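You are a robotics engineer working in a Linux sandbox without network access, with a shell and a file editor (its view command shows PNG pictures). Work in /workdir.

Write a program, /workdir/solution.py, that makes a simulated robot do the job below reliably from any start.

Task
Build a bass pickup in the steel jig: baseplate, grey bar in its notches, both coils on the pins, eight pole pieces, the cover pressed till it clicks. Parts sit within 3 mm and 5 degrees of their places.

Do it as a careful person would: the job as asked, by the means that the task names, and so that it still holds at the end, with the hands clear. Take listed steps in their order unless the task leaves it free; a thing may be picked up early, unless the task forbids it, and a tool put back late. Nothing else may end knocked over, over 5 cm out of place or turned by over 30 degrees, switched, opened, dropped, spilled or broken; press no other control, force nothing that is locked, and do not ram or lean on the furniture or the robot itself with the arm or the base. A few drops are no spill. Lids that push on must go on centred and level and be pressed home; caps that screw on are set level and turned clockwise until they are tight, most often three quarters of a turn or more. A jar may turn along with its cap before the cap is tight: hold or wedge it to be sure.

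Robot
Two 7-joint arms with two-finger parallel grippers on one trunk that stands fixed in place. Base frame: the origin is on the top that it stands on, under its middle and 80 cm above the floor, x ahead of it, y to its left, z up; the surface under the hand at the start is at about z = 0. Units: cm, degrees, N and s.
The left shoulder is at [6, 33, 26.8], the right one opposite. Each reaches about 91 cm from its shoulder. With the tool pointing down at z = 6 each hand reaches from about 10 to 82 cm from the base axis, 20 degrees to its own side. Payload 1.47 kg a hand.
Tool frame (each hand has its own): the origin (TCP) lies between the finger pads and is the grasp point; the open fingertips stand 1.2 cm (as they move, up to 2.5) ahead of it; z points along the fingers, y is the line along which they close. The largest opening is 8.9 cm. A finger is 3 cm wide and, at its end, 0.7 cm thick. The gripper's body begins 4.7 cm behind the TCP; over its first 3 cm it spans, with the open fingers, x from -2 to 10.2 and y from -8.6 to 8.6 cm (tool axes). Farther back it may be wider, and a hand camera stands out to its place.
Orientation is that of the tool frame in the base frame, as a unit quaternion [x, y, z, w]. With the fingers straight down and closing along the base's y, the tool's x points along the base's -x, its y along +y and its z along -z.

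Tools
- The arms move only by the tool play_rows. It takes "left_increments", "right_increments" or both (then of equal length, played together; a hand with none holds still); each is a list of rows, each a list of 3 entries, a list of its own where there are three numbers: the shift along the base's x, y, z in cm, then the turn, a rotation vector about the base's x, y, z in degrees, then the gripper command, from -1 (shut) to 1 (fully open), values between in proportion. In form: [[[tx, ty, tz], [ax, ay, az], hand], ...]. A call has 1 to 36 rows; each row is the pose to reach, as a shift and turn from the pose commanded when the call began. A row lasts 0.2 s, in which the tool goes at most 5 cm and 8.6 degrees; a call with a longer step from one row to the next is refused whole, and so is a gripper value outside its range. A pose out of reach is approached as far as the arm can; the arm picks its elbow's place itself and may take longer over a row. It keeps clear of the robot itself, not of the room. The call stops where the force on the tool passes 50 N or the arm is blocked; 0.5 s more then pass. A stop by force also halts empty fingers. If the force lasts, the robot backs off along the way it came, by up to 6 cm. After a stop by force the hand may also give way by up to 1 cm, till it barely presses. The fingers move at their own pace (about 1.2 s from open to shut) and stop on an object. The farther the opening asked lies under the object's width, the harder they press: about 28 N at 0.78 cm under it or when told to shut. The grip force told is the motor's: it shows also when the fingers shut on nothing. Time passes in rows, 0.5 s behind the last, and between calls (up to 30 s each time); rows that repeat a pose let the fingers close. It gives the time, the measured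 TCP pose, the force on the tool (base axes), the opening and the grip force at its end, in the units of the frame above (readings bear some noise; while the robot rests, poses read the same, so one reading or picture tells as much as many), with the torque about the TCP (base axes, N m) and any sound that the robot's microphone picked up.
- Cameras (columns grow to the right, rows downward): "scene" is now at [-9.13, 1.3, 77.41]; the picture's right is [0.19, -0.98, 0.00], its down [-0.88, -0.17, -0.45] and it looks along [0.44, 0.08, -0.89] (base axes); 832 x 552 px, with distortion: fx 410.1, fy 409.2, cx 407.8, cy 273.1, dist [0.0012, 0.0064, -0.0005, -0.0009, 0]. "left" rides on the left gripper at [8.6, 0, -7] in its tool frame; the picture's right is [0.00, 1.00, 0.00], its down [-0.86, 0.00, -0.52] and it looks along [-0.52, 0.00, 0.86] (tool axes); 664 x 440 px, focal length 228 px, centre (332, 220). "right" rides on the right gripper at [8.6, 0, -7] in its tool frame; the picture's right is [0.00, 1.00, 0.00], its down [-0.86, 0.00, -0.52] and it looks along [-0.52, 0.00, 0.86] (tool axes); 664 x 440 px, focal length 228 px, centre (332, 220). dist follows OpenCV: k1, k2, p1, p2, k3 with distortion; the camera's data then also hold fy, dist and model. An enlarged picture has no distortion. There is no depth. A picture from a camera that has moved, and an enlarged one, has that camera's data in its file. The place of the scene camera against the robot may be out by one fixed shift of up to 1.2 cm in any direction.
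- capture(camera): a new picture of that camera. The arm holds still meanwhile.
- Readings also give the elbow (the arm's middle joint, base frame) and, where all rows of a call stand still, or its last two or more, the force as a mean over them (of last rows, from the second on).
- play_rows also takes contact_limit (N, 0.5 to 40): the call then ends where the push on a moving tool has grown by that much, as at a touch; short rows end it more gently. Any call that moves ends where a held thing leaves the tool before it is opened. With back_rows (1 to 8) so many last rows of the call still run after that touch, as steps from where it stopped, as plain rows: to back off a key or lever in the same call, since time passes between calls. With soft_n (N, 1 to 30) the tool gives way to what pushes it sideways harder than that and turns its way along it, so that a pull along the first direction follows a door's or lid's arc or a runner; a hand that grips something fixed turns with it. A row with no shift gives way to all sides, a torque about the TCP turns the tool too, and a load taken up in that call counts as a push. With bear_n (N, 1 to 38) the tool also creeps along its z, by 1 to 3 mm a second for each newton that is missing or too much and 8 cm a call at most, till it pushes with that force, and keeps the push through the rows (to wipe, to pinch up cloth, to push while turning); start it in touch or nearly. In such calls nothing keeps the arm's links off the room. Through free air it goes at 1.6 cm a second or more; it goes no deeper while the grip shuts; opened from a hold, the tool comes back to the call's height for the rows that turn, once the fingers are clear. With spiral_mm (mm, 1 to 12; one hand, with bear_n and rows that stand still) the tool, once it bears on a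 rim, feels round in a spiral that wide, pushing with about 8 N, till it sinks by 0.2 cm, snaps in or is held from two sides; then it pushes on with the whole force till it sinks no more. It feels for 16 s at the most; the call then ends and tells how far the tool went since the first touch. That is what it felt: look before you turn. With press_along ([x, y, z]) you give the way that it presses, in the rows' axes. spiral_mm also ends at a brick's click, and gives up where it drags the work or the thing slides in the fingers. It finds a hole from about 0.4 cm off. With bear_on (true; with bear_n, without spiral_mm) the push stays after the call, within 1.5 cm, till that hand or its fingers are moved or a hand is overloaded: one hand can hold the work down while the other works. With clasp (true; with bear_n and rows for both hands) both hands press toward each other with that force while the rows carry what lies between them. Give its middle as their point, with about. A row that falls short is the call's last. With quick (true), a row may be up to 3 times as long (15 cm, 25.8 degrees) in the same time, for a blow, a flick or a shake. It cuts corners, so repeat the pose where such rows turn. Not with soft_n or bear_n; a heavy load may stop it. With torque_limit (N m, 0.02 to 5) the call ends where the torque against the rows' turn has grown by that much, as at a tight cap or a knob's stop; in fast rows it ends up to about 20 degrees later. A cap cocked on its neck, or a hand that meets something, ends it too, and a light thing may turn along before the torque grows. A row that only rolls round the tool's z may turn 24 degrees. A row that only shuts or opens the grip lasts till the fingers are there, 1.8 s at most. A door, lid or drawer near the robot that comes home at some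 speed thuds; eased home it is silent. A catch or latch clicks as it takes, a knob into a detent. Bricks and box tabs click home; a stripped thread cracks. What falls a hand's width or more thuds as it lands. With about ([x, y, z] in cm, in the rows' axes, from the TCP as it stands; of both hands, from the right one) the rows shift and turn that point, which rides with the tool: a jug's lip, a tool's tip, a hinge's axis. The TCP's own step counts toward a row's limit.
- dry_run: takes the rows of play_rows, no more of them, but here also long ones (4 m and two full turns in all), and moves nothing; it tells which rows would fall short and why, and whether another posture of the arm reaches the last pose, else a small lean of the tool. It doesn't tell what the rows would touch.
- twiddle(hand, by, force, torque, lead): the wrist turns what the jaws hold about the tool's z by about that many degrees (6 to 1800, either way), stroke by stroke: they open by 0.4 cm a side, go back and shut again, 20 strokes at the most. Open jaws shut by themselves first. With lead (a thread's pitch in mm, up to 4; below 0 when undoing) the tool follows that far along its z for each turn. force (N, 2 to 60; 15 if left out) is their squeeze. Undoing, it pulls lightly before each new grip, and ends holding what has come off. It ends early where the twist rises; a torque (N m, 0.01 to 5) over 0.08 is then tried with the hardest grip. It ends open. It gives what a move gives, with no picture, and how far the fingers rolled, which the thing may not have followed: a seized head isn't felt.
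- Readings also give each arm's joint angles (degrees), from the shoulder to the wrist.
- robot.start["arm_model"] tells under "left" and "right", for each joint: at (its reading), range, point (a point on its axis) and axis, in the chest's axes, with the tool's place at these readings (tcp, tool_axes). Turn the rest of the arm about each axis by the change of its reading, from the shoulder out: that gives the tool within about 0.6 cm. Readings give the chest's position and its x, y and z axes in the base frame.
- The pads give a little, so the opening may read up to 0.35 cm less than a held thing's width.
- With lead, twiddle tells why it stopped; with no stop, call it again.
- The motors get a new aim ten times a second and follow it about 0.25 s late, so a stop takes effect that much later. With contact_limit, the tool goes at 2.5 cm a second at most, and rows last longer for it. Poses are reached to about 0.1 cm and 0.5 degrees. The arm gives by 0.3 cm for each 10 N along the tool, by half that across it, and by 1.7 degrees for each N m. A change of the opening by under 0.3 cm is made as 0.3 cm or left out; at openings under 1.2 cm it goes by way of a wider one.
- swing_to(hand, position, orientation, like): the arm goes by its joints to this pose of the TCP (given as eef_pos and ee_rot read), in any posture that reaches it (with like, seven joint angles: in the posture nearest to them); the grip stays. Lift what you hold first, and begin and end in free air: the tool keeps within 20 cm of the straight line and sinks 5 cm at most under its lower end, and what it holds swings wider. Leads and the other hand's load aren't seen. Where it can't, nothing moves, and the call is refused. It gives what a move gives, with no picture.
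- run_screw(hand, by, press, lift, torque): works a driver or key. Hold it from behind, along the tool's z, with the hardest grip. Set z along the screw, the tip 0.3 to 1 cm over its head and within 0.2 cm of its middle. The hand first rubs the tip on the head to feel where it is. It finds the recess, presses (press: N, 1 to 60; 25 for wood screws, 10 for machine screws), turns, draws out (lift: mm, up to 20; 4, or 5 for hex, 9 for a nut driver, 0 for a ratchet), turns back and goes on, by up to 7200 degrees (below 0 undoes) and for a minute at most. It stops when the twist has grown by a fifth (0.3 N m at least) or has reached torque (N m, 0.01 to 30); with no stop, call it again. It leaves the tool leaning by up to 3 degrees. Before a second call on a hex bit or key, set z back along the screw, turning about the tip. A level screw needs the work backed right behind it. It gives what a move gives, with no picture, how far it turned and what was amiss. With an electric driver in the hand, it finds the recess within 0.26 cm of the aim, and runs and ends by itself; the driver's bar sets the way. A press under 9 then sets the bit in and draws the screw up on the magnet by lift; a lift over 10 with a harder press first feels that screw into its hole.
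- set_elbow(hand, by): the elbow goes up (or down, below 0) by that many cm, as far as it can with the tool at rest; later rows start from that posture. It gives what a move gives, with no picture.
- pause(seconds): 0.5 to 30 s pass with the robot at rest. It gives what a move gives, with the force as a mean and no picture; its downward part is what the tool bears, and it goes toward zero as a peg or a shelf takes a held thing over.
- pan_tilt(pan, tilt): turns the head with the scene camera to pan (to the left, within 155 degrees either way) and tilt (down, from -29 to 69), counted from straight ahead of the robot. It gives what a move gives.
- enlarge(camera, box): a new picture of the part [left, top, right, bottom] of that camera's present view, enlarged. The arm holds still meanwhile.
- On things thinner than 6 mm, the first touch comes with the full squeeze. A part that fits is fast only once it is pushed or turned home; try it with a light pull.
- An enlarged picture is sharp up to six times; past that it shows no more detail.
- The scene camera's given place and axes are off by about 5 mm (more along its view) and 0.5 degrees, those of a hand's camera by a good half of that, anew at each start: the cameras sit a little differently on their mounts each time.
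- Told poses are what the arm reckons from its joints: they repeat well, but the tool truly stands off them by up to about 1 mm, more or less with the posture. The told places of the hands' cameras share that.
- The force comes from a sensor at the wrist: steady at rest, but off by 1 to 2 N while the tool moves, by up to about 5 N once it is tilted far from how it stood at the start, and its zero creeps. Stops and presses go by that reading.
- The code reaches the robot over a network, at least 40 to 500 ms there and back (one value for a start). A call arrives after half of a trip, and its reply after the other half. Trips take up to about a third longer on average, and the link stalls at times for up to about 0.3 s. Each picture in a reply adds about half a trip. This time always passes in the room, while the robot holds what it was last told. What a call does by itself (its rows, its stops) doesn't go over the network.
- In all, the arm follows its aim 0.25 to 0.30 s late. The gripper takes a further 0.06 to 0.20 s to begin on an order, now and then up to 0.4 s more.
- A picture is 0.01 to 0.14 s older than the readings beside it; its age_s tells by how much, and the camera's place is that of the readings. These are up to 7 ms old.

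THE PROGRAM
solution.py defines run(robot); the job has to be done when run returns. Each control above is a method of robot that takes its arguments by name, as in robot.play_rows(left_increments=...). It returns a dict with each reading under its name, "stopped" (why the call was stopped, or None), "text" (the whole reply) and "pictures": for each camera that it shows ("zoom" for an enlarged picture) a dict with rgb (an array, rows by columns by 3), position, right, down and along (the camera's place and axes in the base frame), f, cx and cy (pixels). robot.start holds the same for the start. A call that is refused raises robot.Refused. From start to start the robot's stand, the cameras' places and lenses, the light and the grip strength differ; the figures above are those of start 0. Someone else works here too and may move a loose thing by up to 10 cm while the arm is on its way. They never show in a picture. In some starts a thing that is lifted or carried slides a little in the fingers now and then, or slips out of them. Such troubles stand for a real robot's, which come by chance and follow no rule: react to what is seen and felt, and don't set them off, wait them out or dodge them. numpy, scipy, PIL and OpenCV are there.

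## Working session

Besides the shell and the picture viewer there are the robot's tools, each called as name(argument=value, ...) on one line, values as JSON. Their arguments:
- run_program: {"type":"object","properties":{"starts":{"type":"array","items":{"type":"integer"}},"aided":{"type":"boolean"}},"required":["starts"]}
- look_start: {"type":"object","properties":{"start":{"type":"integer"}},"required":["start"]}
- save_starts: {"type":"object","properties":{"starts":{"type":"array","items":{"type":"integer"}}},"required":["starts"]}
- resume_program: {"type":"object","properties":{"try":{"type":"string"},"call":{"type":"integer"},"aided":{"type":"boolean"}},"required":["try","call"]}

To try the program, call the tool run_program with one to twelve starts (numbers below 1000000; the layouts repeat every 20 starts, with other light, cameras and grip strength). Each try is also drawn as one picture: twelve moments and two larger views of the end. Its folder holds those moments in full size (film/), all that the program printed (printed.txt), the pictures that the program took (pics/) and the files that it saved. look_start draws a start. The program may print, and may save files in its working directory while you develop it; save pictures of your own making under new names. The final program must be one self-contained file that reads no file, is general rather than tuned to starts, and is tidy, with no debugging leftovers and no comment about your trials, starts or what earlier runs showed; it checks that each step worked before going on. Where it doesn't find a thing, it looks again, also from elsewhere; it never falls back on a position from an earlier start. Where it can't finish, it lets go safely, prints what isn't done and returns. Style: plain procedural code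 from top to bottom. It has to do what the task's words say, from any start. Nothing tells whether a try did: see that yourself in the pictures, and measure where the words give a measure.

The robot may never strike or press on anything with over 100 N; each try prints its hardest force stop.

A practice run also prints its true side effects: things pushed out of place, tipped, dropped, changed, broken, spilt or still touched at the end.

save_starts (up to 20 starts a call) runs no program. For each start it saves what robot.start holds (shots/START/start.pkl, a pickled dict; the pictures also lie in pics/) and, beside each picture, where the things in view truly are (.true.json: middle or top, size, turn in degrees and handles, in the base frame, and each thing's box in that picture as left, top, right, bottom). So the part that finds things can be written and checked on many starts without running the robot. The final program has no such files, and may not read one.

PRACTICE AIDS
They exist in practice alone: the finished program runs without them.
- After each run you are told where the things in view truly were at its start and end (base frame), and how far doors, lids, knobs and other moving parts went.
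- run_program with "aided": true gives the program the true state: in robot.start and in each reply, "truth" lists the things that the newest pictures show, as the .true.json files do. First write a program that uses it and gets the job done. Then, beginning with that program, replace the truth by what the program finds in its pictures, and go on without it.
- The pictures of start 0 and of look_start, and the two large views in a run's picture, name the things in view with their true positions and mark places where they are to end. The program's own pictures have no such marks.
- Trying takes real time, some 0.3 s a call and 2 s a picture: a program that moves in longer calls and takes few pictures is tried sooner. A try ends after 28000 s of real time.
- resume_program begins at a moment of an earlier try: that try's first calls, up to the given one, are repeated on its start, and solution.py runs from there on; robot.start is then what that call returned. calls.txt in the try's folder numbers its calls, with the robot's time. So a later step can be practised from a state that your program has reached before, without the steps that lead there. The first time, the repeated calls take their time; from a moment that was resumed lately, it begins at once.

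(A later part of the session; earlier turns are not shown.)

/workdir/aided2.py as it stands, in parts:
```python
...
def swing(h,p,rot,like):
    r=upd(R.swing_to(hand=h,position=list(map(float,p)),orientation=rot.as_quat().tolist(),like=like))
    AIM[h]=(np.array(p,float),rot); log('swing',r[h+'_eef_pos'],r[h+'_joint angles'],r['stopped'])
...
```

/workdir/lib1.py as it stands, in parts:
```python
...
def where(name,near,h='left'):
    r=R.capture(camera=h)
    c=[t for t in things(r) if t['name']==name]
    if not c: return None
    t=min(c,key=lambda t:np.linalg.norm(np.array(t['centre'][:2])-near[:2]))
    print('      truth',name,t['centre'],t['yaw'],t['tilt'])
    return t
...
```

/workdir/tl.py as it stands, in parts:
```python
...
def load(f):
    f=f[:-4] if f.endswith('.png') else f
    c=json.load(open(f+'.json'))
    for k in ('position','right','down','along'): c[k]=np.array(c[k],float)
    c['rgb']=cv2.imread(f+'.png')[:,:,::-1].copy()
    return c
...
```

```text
truly, at the start (base frame, cm): brass baseplate middle [34.7, 21.5, 2.5], turned -90.0 degrees; grey bar middle [20.8, 21.5, 2.6], turned -90.0 degrees; copper coil middle [26.7, 21.5, 2.2], turned -90.0 degrees; copper coil middle [31.7, 11.0, 2.2], turned 0.0 degrees; pole piece middle [20.7, -14.0, 2.7], turned -90.0 degrees; pole piece middle [20.7, -18.2, 2.7], turned -90.0 degrees; pole piece middle [20.7, -22.4, 2.7], turned -90.0 degrees; pole piece middle [20.7, -26.6, 2.7], turned -90.0 degrees; pole piece middle [24.9, -14.0, 2.7], turned -90.0 degrees; pole piece middle [24.9, -18.2, 2.7], turned -90.0 degrees; pole piece middle [24.9, -22.4, 2.7], turned -90.0 degrees; pole piece middle [24.9, -26.6, 2.7], turned -90.0 degrees; black pickup cover middle [33.0, -15.0, 2.7],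 turned 0.0 degrees; long hex key middle [42.6, -28.6, 1.4], turned -12.0 degrees; steel threaded insert middle [42.5, -15.0, 1.0], turned -70.0 degrees; steel pickup jig middle [28.2, -1.5, 2.7], turned -90.0 degrees
truly, at the end (base frame, cm): brass baseplate middle [28.4, -1.7, 4.3], turned -90.0 degrees; grey bar middle [28.4, -1.7, 4.1], turned -90.0 degrees; copper coil middle [27.2, -1.8, 5.0], turned -90.0 degrees; copper coil middle [29.6, -1.8, 5.0], turned -90.0 degrees; pole piece middle [27.1, 1.1, 4.9], turned -89.0 degrees; pole piece middle [27.1, -0.8, 4.9], turned -91.0 degrees; pole piece middle [27.1, -2.7, 4.9], turned -91.0 degrees; pole piece middle [27.1, -4.6, 4.9], turned -90.0 degrees; pole piece middle [29.6, 1.1, 4.9], turned -90.0 degrees; pole piece middle [29.6, -0.8, 4.9], turned -90.0 degrees; pole piece middle [29.6, -2.7, 4.9], turned -90.0 degrees; pole piece middle [29.7, -4.6, 4.9], turned -90.0 degrees; black pickup cover middle [28.4, -1.7, 4.9], turned -91.0 degrees; steel pickup jig middle [28.4, -1.8, 2.7], turned -90.0 degrees; pickup assembly board middle [28.4, -1.7, 2.3], turned -90.0 degrees; cardboard sheet middle [33.9, -2.1, 0.2], turned -89.0 degrees
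truly, parts that move: left bench drawer slides from 0 (shut) to 340 (open) mm: 0 at the start, 0 to 0 on the way, 0 at the end; right bench drawer slides from 0 (shut) to 340 (open) mm: 0 at the start, 0 to 0 on the way, 0 at the end
spiral pole 1.13 [-0.22 -0.13 -1.13] : it sank and bears again, or is held from two sides; the comm []
spiral pole 1.3 [-0.15 -0.23 -1.3 ] : it sank and bears again, or is held from two sides; the comm []
spiral pole 1.25 [-0.16 -0.18 -1.25] : it sank and bears again, or is held from two sides; the comm []
spiral pole 1.23 [ 0.   -0.09 -1.23] : it sank and bears again, or is held from two sides; the comm []
EVENT slid 285.6 black pickup cover None [-0.01  0.03  0.62] tilt 1 w 5.57 28.2
cover bottom 6.229035336788044
spiral cover 1.61 [ 0.13 -0.41 -1.61] : it sank and bears again, or is held from two sides; the comm []
   SHORT press [28.36       -1.79        5.96096466] [28.43 -2.07  7.11]
299.8 press ['heard: snap']
EVENT slid 299.8 black pickup cover press [-0.1   0.05 -0.47] tilt 0 w 5.57 28.2
cover bottom 3.9490353367880444 [-6.2, 6.9, 29.5]
   SHORT  [28.39 -2.02 11.5 ] [28.35 -1.77 10.31]
END [('baseplate', [0.2, -0.2, 4.3], 0), ('bar', [0.2, -0.2, 4.1], 0), ('coil', [-1.0, -0.3, 5.0], 0), ('coil', [1.4, -0.3, 5.0], 0), ('piece', [-1.1, 2.6, 4.9], 0), ('piece', [-1.1, 0.7, 4.9], 0), ('piece', [-1.1, -1.2, 4.9], 0), ('piece', [-1.1, -3.1, 4.9], 0), ('piece', [1.4, 2.6, 4.9], 0), ('piece', [1.4, 0.7, 4.9], 0), ('piece', [1.4, -1.2, 4.9], 0), ('piece', [1.5, -3.1, 4.9], 0), ('cover', [0.2, -0.2, 4.9], 0), ('jig', [0.2, -0.3, 2.7], 0)]

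start 14: the program ran to its end; ended at 345 s after 223 calls; force stops 0; side effects: none; picture: runs/015_start14/film.png
truly, at the start (base frame, cm): brass baseplate middle [34.7, 36.5, 2.5], turned -90.0 degrees; copper coil middle [26.7, 36.5, 2.2], turned -90.0 degrees; copper coil middle [31.7, 26.0, 2.2], turned 0.0 degrees; pole piece middle [20.7, 1.0, 2.7], turned -90.0 degrees; pole piece middle [20.7, -3.2, 2.7], turned -90.0 degrees; pole piece middle [20.7, -7.4, 2.7], turned -90.0 degrees; pole piece middle [20.7, -11.6, 2.7], turned -90.0 degrees; pole piece middle [24.9, 1.0, 2.7], turned -90.0 degrees; pole piece middle [24.9, -3.2, 2.7], turned -90.0 degrees; pole piece middle [24.9, -7.4, 2.7], turned -90.0 degrees; pole piece middle [24.9, -11.6, 2.7], turned -90.0 degrees; black pickup cover middle [33.0, 0.0, 2.7], turned 0.0 degrees; steel threaded insert middle [42.5, 0.0, 1.0], turned -70.0 degrees; brass threaded insert middle [45.5, 8.5, 1.0], turned -70.0 degrees; maple offcut middle [57.5, 6.5, 0.9], turned -97.0 degrees; pine block middle [58.5, -8.0, 1.7], turned -85.0 degrees
truly, at the end (base frame, cm): brass baseplate middle [28.4, 13.3, 4.3], turned -90.0 degrees; grey bar middle [28.4, 13.3, 4.1], turned -90.0 degrees; copper coil middle [27.1, 13.2, 5.0], turned -90.0 degrees; copper coil middle [29.6, 13.2, 5.0], turned -90.0 degrees; pole piece middle [27.1, 16.1, 4.9], turned -91.0 degrees; pole piece middle [27.1, 14.2, 4.9], turned -91.0 degrees; pole piece middle [27.1, 12.3, 4.9], turned -88.0 degrees; pole piece middle [27.1, 10.4, 4.9], turned -89.0 degrees; pole piece middle [29.6, 16.1, 4.9], turned -90.0 degrees; pole piece middle [29.6, 14.2, 4.9], turned -90.0 degrees; pole piece middle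 [29.6, 12.3, 4.9], turned -87.0 degrees; pole piece middle [29.6, 10.4, 4.9], turned -89.0 degrees; black pickup cover middle [28.3, 13.5, 5.8], turned -90.0 degrees; steel pickup jig middle [28.3, 13.3, 2.7], turned -90.0 degrees; pickup assembly board middle [28.3, 13.4, 2.3], turned -90.0 degrees; cardboard sheet middle [33.9, 12.9, 0.2], turned -89.0 degrees
truly, parts that move: left bench drawer slides from 0 (shut) to 340 (open) mm: 0 at the start, 0 to 0 on the way, 0 at the end; right bench drawer slides from 0 (shut) to 340 (open) mm: 0 at the start, 0 to 0 on the way, 0 at the end
EVENT new place 32.4 brass baseplate [32.2, 34.9, 2.5] -92.0 0 hand [34.64 36.51  4.07]
EVENT new place 36.2 brass baseplate [32.8, 34.9, 2.5] -92.0 0 hand [34.78 36.53  4.29]
EVENT missed brass baseplate {'name': 'brass baseplate', 'centre': [32.8, 34.9, 2.5], 'size': [10.2, 5.6, 1.8], 'yaw': -92.0, 'tilt': 0, 'foot_top_z': [1.6, 3.4]}
EVENT moved brass baseplate [34.7 36.5] [([32.8, 34.9, 2.5], -92.0, 0)]
spiral pole 1.23 [-0.15  0.18 -1.23] : it sank and bears again, or is held from two sides; the comm []
spiral pole 1.29 [-0.08  0.14 -1.29] : it sank and bears again, or is held from two sides; the comm []
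spiral pole 1.31 [-0.07  0.07 -1.31] : it sank and bears again, or is held from two sides; the comm []
spiral pole 1.34 [ 0.    0.18 -1.34] : it sank and bears again, or is held from two sides; the comm []
spiral pole 1.24 [-0.16  0.01 -1.24] : it sank and bears again, or is held from two sides; the comm []
cover bottom 5.629035336788043
spiral cover 0.82 [ 0.1   0.14 -0.82] : it sank and bears again, or is held from two sides; the comm []
EVENT slid 342.5 black pickup cover press [ 0.02  0.04 -0.08] tilt 11 w 5.56 27.5
cover bottom 4.639035336788044 [1.1, 1.8, 1.6]
END [('baseplate', [0.2, -0.2, 4.3], 0), ('bar', [0.2, -0.2, 4.1], 0), ('coil', [-1.1, -0.3, 5.0], 0), ('coil', [1.4, -0.3, 5.0], 0), ('piece', [-1.1, 2.6, 4.9], 0), ('piece', [-1.1, 0.7, 4.9], 0), ('piece', [-1.1, -1.2, 4.9], 0), ('piece', [-1.1, -3.1, 4.9], 0), ('piece', [1.4, 2.6, 4.9], 0), ('piece', [1.4, 0.7, 4.9], 0), ('piece', [1.4, -1.2, 4.9], 0), ('piece', [1.4, -3.1, 4.9], 0), ('cover', [0.1, 0.0, 5.8], 11), ('jig', [0.1, -0.2, 2.7], 0)]

start 15: the program ran to its end; ended at 363 s after 211 calls; force stops 0; side effects: none; picture: runs/015_start15/film.png
truly, at the start (base frame, cm): brass baseplate middle [34.7, 21.5, 2.5], turned -90.0 degrees; grey bar middle [20.8, 21.5, 2.6], turned -90.0 degrees; copper coil middle [26.7, 21.5, 2.2], turned -90.0 degrees; copper coil middle [31.7, 11.0, 2.2], turned 0.0 degrees; pole piece middle [20.7, -14.0, 2.7], turned -90.0 degrees; pole piece middle [20.7, -18.2, 2.7], turned -90.0 degrees; pole piece middle [20.7, -22.4, 2.7], turned -90.0 degrees; pole piece middle [20.7, -26.6, 2.7], turned -90.0 degrees; pole piece middle [24.9, -14.0, 2.7], turned -90.0 degrees; pole piece middle [24.9, -18.2, 2.7], turned -90.0 degrees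; pole piece middle [24.9, -22.4, 2.7], turned -90.0 degrees; pole piece middle [24.9, -26.6, 2.7], turned -90.0 degrees; black pickup cover middle [33.0, -15.0, 2.7], turned 0.0 degrees; steel threaded insert middle [42.5, -15.0, 1.0], turned -70.0 degrees; long hex key middle [42.6, -28.6, 1.4], turned -12.0 degrees; black neck bolt middle [45.0, 24.0, 4.0], turned -98.0 degrees
truly, at the end (base frame, cm): brass baseplate middle [28.2, -1.7, 4.3], turned -90.0 degrees; grey bar middle [28.2, -1.8, 4.1], turned -90.0 degrees; copper coil middle [27.0, -1.8, 5.0], turned -90.0 degrees; copper coil middle [29.4, -1.8, 5.0], turned -90.0 degrees; pole piece middle [27.0, 1.1, 4.9], turned -91.0 degrees; pole piece middle [27.0, -0.8, 4.9], turned -91.0 degrees; pole piece middle [27.0, -2.7, 4.9], turned -91.0 degrees; pole piece middle [27.0, -4.6, 4.9], turned -90.0 degrees; pole piece middle [29.4, 1.1, 4.9], turned -90.0 degrees; pole piece middle [29.4, -0.8, 4.9], turned -91.0 degrees; pole piece middle [29.5, -2.7, 4.9], turned -90.0 degrees; pole piece middle [29.4, -4.6, 4.9], turned -91.0 degrees; black pickup cover middle [28.2, -1.7, 4.9], turned -90.0 degrees; steel pickup jig middle [28.3, -1.7, 2.7], turned -90.0 degrees; pickup assembly board middle [28.3, -1.7, 2.3], turned -90.0 degrees; cardboard sheet middle [33.8, -2.1, 0.2], turned -89.0 degrees
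truly, parts that move: left bench drawer slides from 0 (shut) to 340 (open) mm: 0 at the start, 0 to 0 on the way, 0 at the end; right bench drawer slides from 0 (shut) to 340 (open) mm: 0 at the start, 0 to 0 on the way, 0 at the end
spiral pole 1.18 [-0.26  0.04 -1.18] : it sank and bears again, or is held from two sides; the comm []
spiral pole 1.22 [-0.25  0.03 -1.22] : it sank and bears again, or is held from two sides; the comm []
spiral pole 1.23 [-0.21  0.02 -1.23] : it sank and bears again, or is held from two sides; the comm []
spiral pole 1.21 [-0.25  0.01 -1.21] : it sank and bears again, or is held from two sides; the comm []
spiral pole 1.24 [-0.23 -0.01 -1.24] : it sank and bears again, or is held from two sides; the comm []
spiral pole 1.19 [-0.23 -0.03 -1.19] : it sank and bears again, or is held from two sides; the comm []
spiral pole 1.2 [-0.12 -0.3  -1.2 ] : it sank and bears again, or is held from two sides; the comm []
spiral pole 1.18 [-0.2  -0.18 -1.18] : it sank and bears again, or is held from two sides; the comm []
cover bottom 5.659035336788044
spiral cover 1.76 [-0.09 -0.13 -1.76] : it sank and bears again, or is held from two sides; the comm []
   SHORT press [28.14       -1.51        5.96096466] [28.21 -1.6   6.92]
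359.4 press ['heard: snap']
cover bottom 3.759035336788044 [-3.8, 8.7, 23.2]
   SHORT  [28.18 -1.58 11.5 ] [28.09 -1.48 10.6 ]
END [('baseplate', [0.0, -0.2, 4.3], 0), ('bar', [0.0, -0.3, 4.1], 0), ('coil', [-1.2, -0.3, 5.0], 0), ('coil', [1.2, -0.3, 5.0], 0), ('piece', [-1.2, 2.6, 4.9], 0), ('piece', [-1.2, 0.7, 4.9], 0), ('piece', [-1.2, -1.2, 4.9], 0), ('piece', [-1.2, -3.1, 4.9], 0), ('piece', [1.2, 2.6, 4.9], 0), ('piece', [1.2, 0.7, 4.9], 0), ('piece', [1.3, -1.2, 4.9], 0), ('piece', [1.2, -3.1, 4.9], 0), ('cover', [0.0, -0.2, 4.9], 0), ('jig', [0.1, -0.2, 2.7], 0)]
```

```bash
cd /workdir && cat > pm2.py <<'E'
import sys,cv2,numpy as np,os,pickle,glob
out=sys.argv[1]; cols=int(sys.argv[2]); sc=float(sys.argv[3]); ims=[]
for a in sys.argv[4:]:
    d,tag,*k=a.split(':'); f=sorted(glob.glob(f'runs/*_start{d}/z*_{tag}.pkl') if d.isdigit() else glob.glob(f'runs/{d}/z*_{tag}.pkl'))
    f=[x for x in f if os.path.dirname(x)==os.path.dirname(f[-1])][int(k[0]) if k else 0]
    im=cv2.resize(pickle.load(open(f,'rb'))['pic']['rgb'][:,:,::-1].copy(),None,fx=sc,fy=sc,interpolation=cv2.INTER_AREA)
    cv2.putText(im,a,(5,15),0,.5,(0,0,255),1); ims.append(im)
while len(ims)%cols: ims.append(np.zeros_like(ims[0]))
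cv2.imwrite(out,np.vstack([np.hstack(ims[i:i+cols]) for i in range(0,len(ims),cols)]))
E
python3 pm2.py v/a.png 3 .75 4:survey 5:calib:1 6:calib:0 7:pole_pre:0 8:pole_pre:5 10:pole_grip:1 11:pole_over:2 12:pole_over:7 13:pole_in:2 14:cover_pre 15:cover_over 4:cover_in
```

```text
(no output)
```

View /workdir/v/a.png

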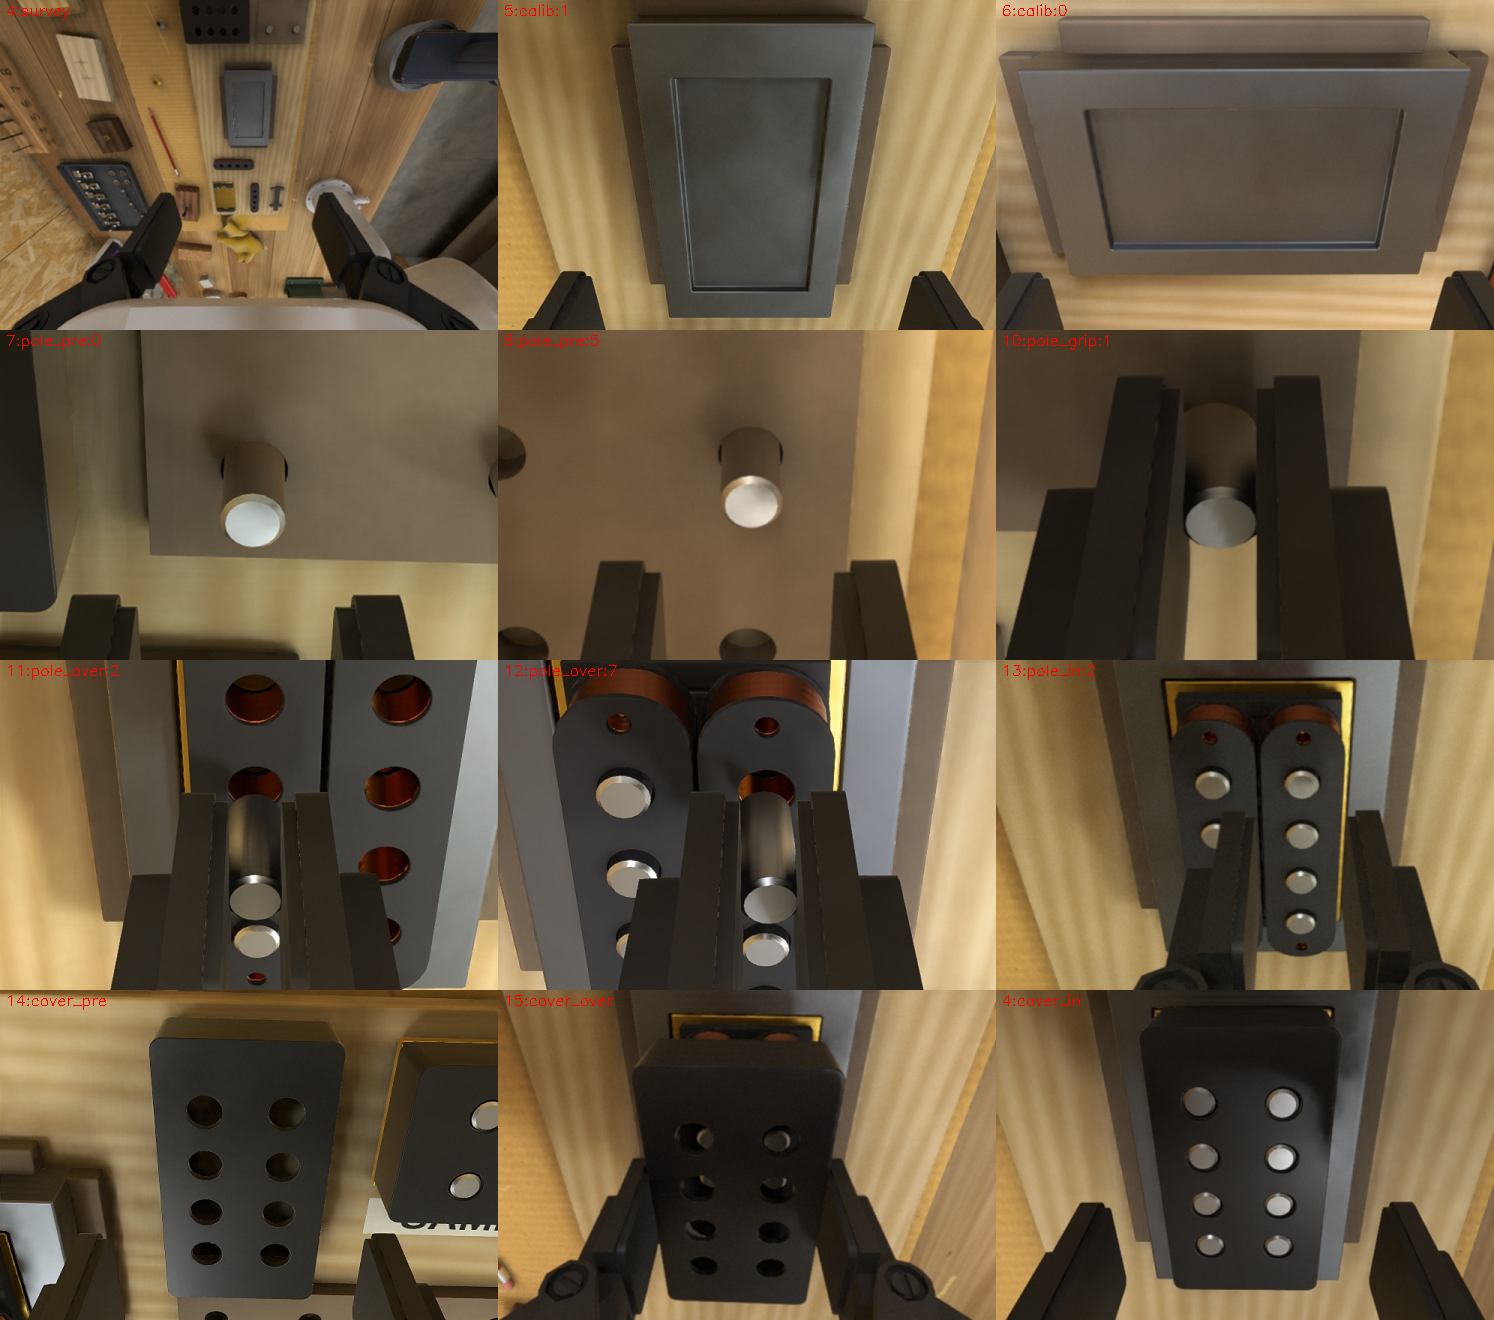

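```bash
mkdir -p /workdir/src && cd /workdir && cat > src/a_head.py <<'E'
"""Build a bass pickup in the steel jig, with the left arm and its hand camera.

Lengths are cm and angles degrees. A pose is a 4x4 matrix. A part's own frame has
its origin in the middle of its underside, x along its length and z up.
"""
import cv2
import numpy as np
from scipy.optimize import least_squares
from scipy.spatial.transform import Rotation


# ---------------------------------------------------------------- poses

def pose_of(position=(0, 0, 0), turn=(0, 0, 0)):
    pose = np.eye(4)
    pose[:3, :3] = Rotation.from_rotvec(turn, degrees=True).as_matrix()
    pose[:3, 3] = position
    return pose


def level(position, yaw):
    return pose_of(position, (0, 0, yaw))


def moved(pose, x=0.0, y=0.0, z=0.0):
    return pose_of((x, y, z)) @ pose


def at_height(pose, z):
    return moved(pose, z=z - pose[2, 3])


def place_points(pose, points):
    return np.asarray(points, float) @ pose[:3, :3].T + pose[:3, 3]


def yaw_of(pose):
    return np.degrees(np.arctan2(pose[1, 0], pose[0, 0]))


def tilt_of(pose):
    return np.degrees(np.arccos(min(1.0, abs(pose[2, 2]))))


def difference(goal, start):
    """The shift and the rotation vector that lead from start to goal."""
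    turn = Rotation.from_matrix(goal[:3, :3] @ start[:3, :3].T).as_rotvec(degrees=True)
    return goal[:3, 3] - start[:3, 3], turn


def apart(a, b):
    return np.linalg.norm(a[:2, 3] - b[:2, 3])


def unit(vectors):
    return vectors / np.maximum(np.linalg.norm(vectors, axis=-1, keepdims=True), 1e-9)


inverse = np.linalg.inv


E
cat > src/b_shapes.py <<'E'
# ---------------------------------------------------------------- what the parts look like
# An edge is a row of: point, direction, and the normals of the two faces that meet in it.

def line(start, end, face, other_face, spacing=0.2):
    start, end = np.array(start, float), np.array(end, float)
    count = max(2, round(np.linalg.norm(end - start) / spacing))
    points = start + np.outer((np.arange(count) + 0.5) / count, end - start)
    return np.hstack([points, np.tile([*unit(end - start), *face, *other_face], (count, 1))])


def rim(length, width, radius, z, up=1, at=(0, 0), hole=False, spacing=0.2):
    """The edge round a level face shaped as a rounded rectangle, or round a hole in one."""
    a, b = length / 2 - radius, width / 2 - radius
    flat, rows = (0, 0, up), []
    corners = [(a, b), (-a, b), (-a, -b), (a, -b), (a, b)]
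    for k in range(4):
        if radius > 0:
            count = max(3, round(radius * np.pi / 2 / spacing))
            for angle in (k + (np.arange(count) + 0.5) / count) * np.pi / 2:
                c, s = np.cos(angle), np.sin(angle)
                rows.append([corners[k][0] + radius * c, corners[k][1] + radius * s, z, -s, c, 0, *flat, c, s, 0])
        if corners[k] != corners[k + 1]:
            out = np.round([np.cos((k + 1) * np.pi / 2), np.sin((k + 1) * np.pi / 2), 0])
            rows.extend(line((*corners[k], z) + radius * out, (*corners[k + 1], z) + radius * out, flat, out, spacing))
    rows = np.array(rows)
    rows[:, :2] += at
    rows[:, 9:] *= -1 if hole else 1
    return rows


def circle(diameter, z, **how):
    return rim(diameter, diameter, diameter / 2, z, **how)


def block(size, at=(0, 0, 0)):
    """A solid box standing on `at`, as its pose and half size."""
    return pose_of(np.add(at, (0, 0, size[2] / 2))), np.array(size) / 2


def shape(name, size, edges, solids=(), rounds=()):
    """`solids` are boxes that hide edges; `rounds` are upright cylinders (x, y, radius, foot, top)."""
    return dict(name=name, size=np.array(size), edges=np.vstack(edges), solids=list(solids), rounds=list(rounds))


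E
cat > src/c_vision.py <<'E'
# ---------------------------------------------------------------- pictures

def make_view(picture, mount=np.eye(4), screens=()):
    """A picture with its camera's pose, its colour gradients and the boxes that block its sight."""
    camera = pose_of(picture["position"])
    axes = np.array([picture[k] for k in ("right", "down", "along")], float).T
    camera[:3, :3] = Rotation.from_matrix(axes).as_matrix()
    rgb = np.asarray(picture["rgb"], np.float32)
    smooth = cv2.GaussianBlur(20 * np.sqrt(rgb + 8), (0, 0), 0.9)
    slope = [cv2.Scharr(smooth, -1, *d, scale=1 / 32) for d in ((1, 0), (0, 1))]
    grain = np.percentile(np.linalg.norm(slope[0][::3, ::3], axis=-1), 30)
    return dict(rgb=rgb, slope=slope, faint=1.5 + 3 * grain, told=camera, camera=camera @ mount, f=picture["f"],
                centre=np.array([picture["cx"], picture["cy"]]) - 0.5, screens=list(screens))


def project(view, points):
    local = place_points(inverse(view["camera"]), points)
    return view["centre"] + view["f"] * local[..., :2] / np.maximum(local[..., 2:], 1e-3)


def sample(image, pixels):
    pixels = np.clip(pixels, -1e4, 1e4).astype(np.float32)
    if pixels.ndim == 2:
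        return sample(image, pixels[None])[0]
    return cv2.remap(image, pixels, None, cv2.INTER_LINEAR)


def in_sight(view, points, screens=()):
    """Which points lie in the picture with no box between them and the camera."""
    pixels, eye = project(view, points), view["camera"][:3, 3]
    seen = np.all((pixels > 3) & (pixels < np.array(view["rgb"].shape[1::-1]) - 4), axis=-1)
    for pose, half in [*view["screens"], *screens]:
        back = inverse(pose)
        start = place_points(back, points)
        ray = place_points(back, eye) - start
        ray[np.abs(ray) < 1e-9] = 1e-9
        low, high = (-half - start) / ray, (half - start) / ray
        enter, leave = np.minimum(low, high).max(-1), np.maximum(low, high).min(-1)
        seen &= ~(leave - np.maximum(enter, 0) > 0.004) | (enter > 1)
    return seen


def solids_of(part, pose):
    return [(pose @ place, half) for place, half in part["solids"]]


def visible_edges(part, pose, view, screens=()):
    """The edge points of a part that a view shows, in the part's frame, and their directions."""
    eye = place_points(inverse(pose), view["camera"][:3, 3])
    rows = [part["edges"]]
    for x, y, radius, foot, top in part["rounds"]:
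        toward = eye[:2] - (x, y)
        spread = np.arccos(min(1.0, radius / np.linalg.norm(toward)))
        for angle in np.arctan2(toward[1], toward[0]) + np.array([-spread, spread]):
            side = (x + radius * np.cos(angle), y + radius * np.sin(angle))
            rows.append(line((*side, foot), (*side, top), unit(eye - (x, y, top)), (0, 0, 0), 0.12))
    rows = np.vstack(rows)
    sight = unit(eye - rows[:, :3])
    rows = rows[np.maximum((sight * rows[:, 6:9]).sum(1), (sight * rows[:, 9:]).sum(1)) > 0.03]
    rows = rows[in_sight(view, place_points(pose, rows[:, :3]), [*solids_of(part, pose), *screens])]
    return rows[:, :3], rows[:, 3:6]


def edge_peaks(part, pose, view, reach, screens=()):
    """Look across each expected edge, `reach` cm either way, for steps in colour."""
    points, directions = visible_edges(part, pose, view, screens)
    if len(points) < 6:
        return None
    pixels = project(view, place_points(pose, points))
    along = unit(project(view, place_points(pose, points + 0.01 * directions)) - pixels)
    normals = along[:, ::-1] * (1, -1)
    scale = view["f"] / np.linalg.norm(pose[:3, 3] - view["camera"][:3, 3])
    steps = np.arange(-np.ceil(reach * scale) - 3, np.ceil(reach * scale) + 4)
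    spots = pixels[:, None] + steps[:, None] * normals[:, None]
    right, down = (sum(sample(image, spots + k * along[:, None]) for k in (-1.5, 0, 1.5)) / 3 for image in view["slope"])
    across, beside = (np.linalg.norm(right * v[:, 0, None, None] + down * v[:, 1, None, None], axis=-1)
                      for v in (normals, along))
    before, here, after = across[:, :-2], across[:, 1:-1], across[:, 2:]
    peak = (here > before) & (here >= after)
    clear = np.maximum(here - 1.5 * beside[:, 1:-1], 0)
    offsets = steps[1:-1] + 0.5 * (before - after) / np.where(peak, before - 2 * here + after, -1e9)
    return dict(points=points, normals=normals, view=view, scale=scale, weights=peak * clear / (clear + view["faint"]),
                marks=(pixels * normals).sum(1)[:, None] + offsets)


def edge_positions(peaks, pose):
    return (project(peaks["view"], place_points(pose, peaks["points"])) * peaks["normals"]).sum(1)


def edge_matches(peaks, pose, blur):
    """For each edge point: how many pixels off its best step lies, and how much that counts."""
    gaps = peaks["marks"] - edge_positions(peaks, pose)[:, None]
    weights = peaks["weights"] * np.exp(-0.5 * (gaps / max(blur * peaks["scale"], 1.0)) ** 2)
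    best = np.arange(len(gaps)), weights.argmax(1)
    return gaps[best], weights[best]


def fit(part, guess, views, slack, reach=0.15, screens=()):
    """Pull a pose onto the edges in the views. `slack` is how far it may be off along and about
    its own axes. Returns the pose and the share of the expected edges that is there."""
    def posed(change):
        return guess @ pose_of(change[:3], change[3:])

    change = np.zeros(6)
    for share in (1, 0.5, 0.2):
        found = [edge_peaks(part, posed(change), view, reach * share * 1.5, screens) for view in views]
        found = [peaks for peaks in found if peaks]
        if not found:
            return guess, 0.0
        for blur in reach * share * np.array([0.7, 0.6, 0.5, 0.4, 0.3]):
            matrix, vector = np.diag(1 / np.square(slack)), -change / np.square(slack)
            for peaks in found:
                gaps, weights = edge_matches(peaks, posed(change), blur)
                now = edge_positions(peaks, posed(change))
                slopes = np.array([edge_positions(peaks, posed(change + d)) - now for d in 1e-3 * np.eye(6)]) / 1e-3
                weights = weights / (1 + (blur * peaks["scale"]) ** 2) / 4
                matrix += (slopes * weights) @ slopes.T
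                vector += slopes @ (weights * gaps)
            change += np.linalg.solve(matrix, vector)
    support = np.concatenate([edge_matches(peaks, posed(change), 0.025)[1] for peaks in found])
    return posed(change), np.minimum(support / 0.5, 1).mean()


E
cat > dv.py <<'E'
import glob,pickle,os,sys,time
for f in ('a_head','b_shapes','c_vision'): exec(open(f'/workdir/src/{f}.py').read())
def rundir(s): return sorted(glob.glob(f'/workdir/runs/01[45]_start{s}'))[-1]
def recs(d,tag):
    d=rundir(d) if isinstance(d,int) else '/workdir/runs/'+d
    return [pickle.load(open(f,'rb')) for f in sorted(glob.glob(f'{d}/z*_{tag}.pkl'))]
def tool(r):
    T=pose_of(r['pos']); T[:3,:3]=Rotation.from_quat(r['rot']).as_matrix(); return T
def ext(w): return 2.52-5.75+np.sqrt(5.75**2-((w-1.6)/2)**2)
def fingers(T,w):
    e=ext(w); B=[block((3.2,.85,5),(0,s*(w/2+.41),e-4.95)) for s in(-1,1)]+[block((3.2,2.6,6),(0,s*(w/2+1.4),e-7.4)) for s in(-1,1)]+[block((5,18,8),(.4,0,-12.6))]
    return [(T@p,h) for p,h in B]
def vw(r,mount=np.eye(4)): return make_view(r['pic'],mount,fingers(tool(r),r['width']))
def tr(r,name,near=None):
    T=r['truth']; T=T['things'] if isinstance(T,dict) else T
    c=[t for t in T if t['name'].endswith(name)]
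    if near is None: near=np.array(r['pos'])-[0,0,2]
    return min(c,key=lambda t:np.linalg.norm(np.array(t['centre'])[:len(near)]-near)) if c else None
def draw(view,items,scale=1):
    im=cv2.resize(view['rgb'].astype(np.uint8)[:,:,::-1],None,fx=scale,fy=scale,interpolation=cv2.INTER_CUBIC).copy()
    for it in items:
        part,pose=it[:2]
        P,_=visible_edges(part,pose,view,it[2] if len(it)>2 else ())
        for u in (project(view,place_points(pose,P))+.5)*scale-.5: cv2.circle(im,(int(round(u[0]*16)),int(round(u[1]*16))),12,(0,255,0),-1,cv2.LINE_AA,4)
    return im
def sheet(ims,cols,out='/workdir/v/a.png',sc=1):
    ims=[cv2.resize(i,None,fx=sc,fy=sc,interpolation=cv2.INTER_AREA) for i in ims]
    while len(ims)%cols: ims.append(np.zeros_like(ims[0]))
    cv2.imwrite(out,np.vstack([np.hstack(ims[i:i+cols]) for i in range(0,len(ims),cols)]))
np.set_printoptions(precision=3,suppress=True,linewidth=160)
E
cat > t1.py <<'E'
from dv import *
JIG=shape('jig',(14,8.4,2.2),[rim(14,8.4,0,2.2)])
ims=[]
for s in (4,5,6,7):
    for k,r in enumerate(recs(s,'calib')):
        v=vw(r); t=tr(r,'jig'); g=level((*t['centre'][:2],1.6),90)
        t0=time.time(); p,sup=fit(JIG,g,[v],(.5,.5,.5,1,1,1),.8)
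        p,sup=fit(JIG,p,[v],(.5,.5,.5,1,1,1),.15)
        print(s,k,p[:3,3]-g[:3,3],difference(p,g)[1],round(sup,2),round(v['faint'],1),round(time.time()-t0,2))
        if s==5 and k<2: ims.append(draw(v,[(JIG,p)],2))
sheet(ims,1)
E
python3 t1.py
```

```text
4 0 [-0.556  0.095  0.38 ] [0.419 2.426 0.434] 0.76 2.6 0.08
4 1 [ 0.167 -0.377  0.004] [0.23  0.358 0.332] 0.86 3.2 0.07
4 2 [ 0.334  0.038 -0.034] [-0.385 -0.087  0.597] 0.94 2.5 0.07
4 3 [-0.067  0.201 -0.125] [-0.931 -0.303  0.348] 0.98 2.9 0.07
4 4 [ 0.302  0.038 -0.022] [-0.264 -0.031  0.559] 0.93 2.5 0.08
5 0 [-0.204 -0.087  0.109] [0.04  2.422 0.142] 0.79 2.7 0.07
5 1 [-0.148  0.095 -0.313] [ 0.081 -0.032  0.109] 0.93 3.4 0.07
5 2 [0.19  0.073 0.094] [-1.299 -2.635  1.054] 0.84 2.6 0.06
5 3 [ 0.193 -0.142 -0.402] [-0.856 -0.234  0.18 ] 0.96 3.1 0.07
5 4 [0.229 0.105 0.127] [ 0.181 -2.486 -0.265] 0.75 2.6 0.06
6 0 [-0.157 -0.043  0.13 ] [-0.276 -0.026  0.007] 0.96 2.5 0.06
6 1 [ 0.005 -0.222  0.198] [-0.138 -0.231 -0.04 ] 0.84 3.1 0.06
6 2 [ 0.148 -0.055  0.152] [ 0.171 -0.039  0.176] 0.95 2.5 0.06
6 3 [-0.014  0.059  0.056] [-0.723 -0.07  -0.023] 0.98 3.0 0.06
6 4 [ 0.146 -0.032  0.158] [ 0.136 -0.222  0.245] 0.94 2.5 0.06
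7 0 [ 0.044 -0.001  0.299] [-0.127 -0.271 -0.216] 0.98 2.2 0.06
7 1 [-0.039  0.079  0.279] [ 0.352  0.055 -0.189] 0.99 3.1 0.06
7 2 [-0.17  -0.011  0.276] [-0.232  0.569 -0.227] 0.97 2.3 0.07
7 3 [-0.063 -0.145  0.238] [-0.712  0.311 -0.327] 0.98 2.7 0.06
7 4 [-0.163 -0.033  0.255] [-0.113  0.568 -0.236] 0.97 2.3 0.06
```

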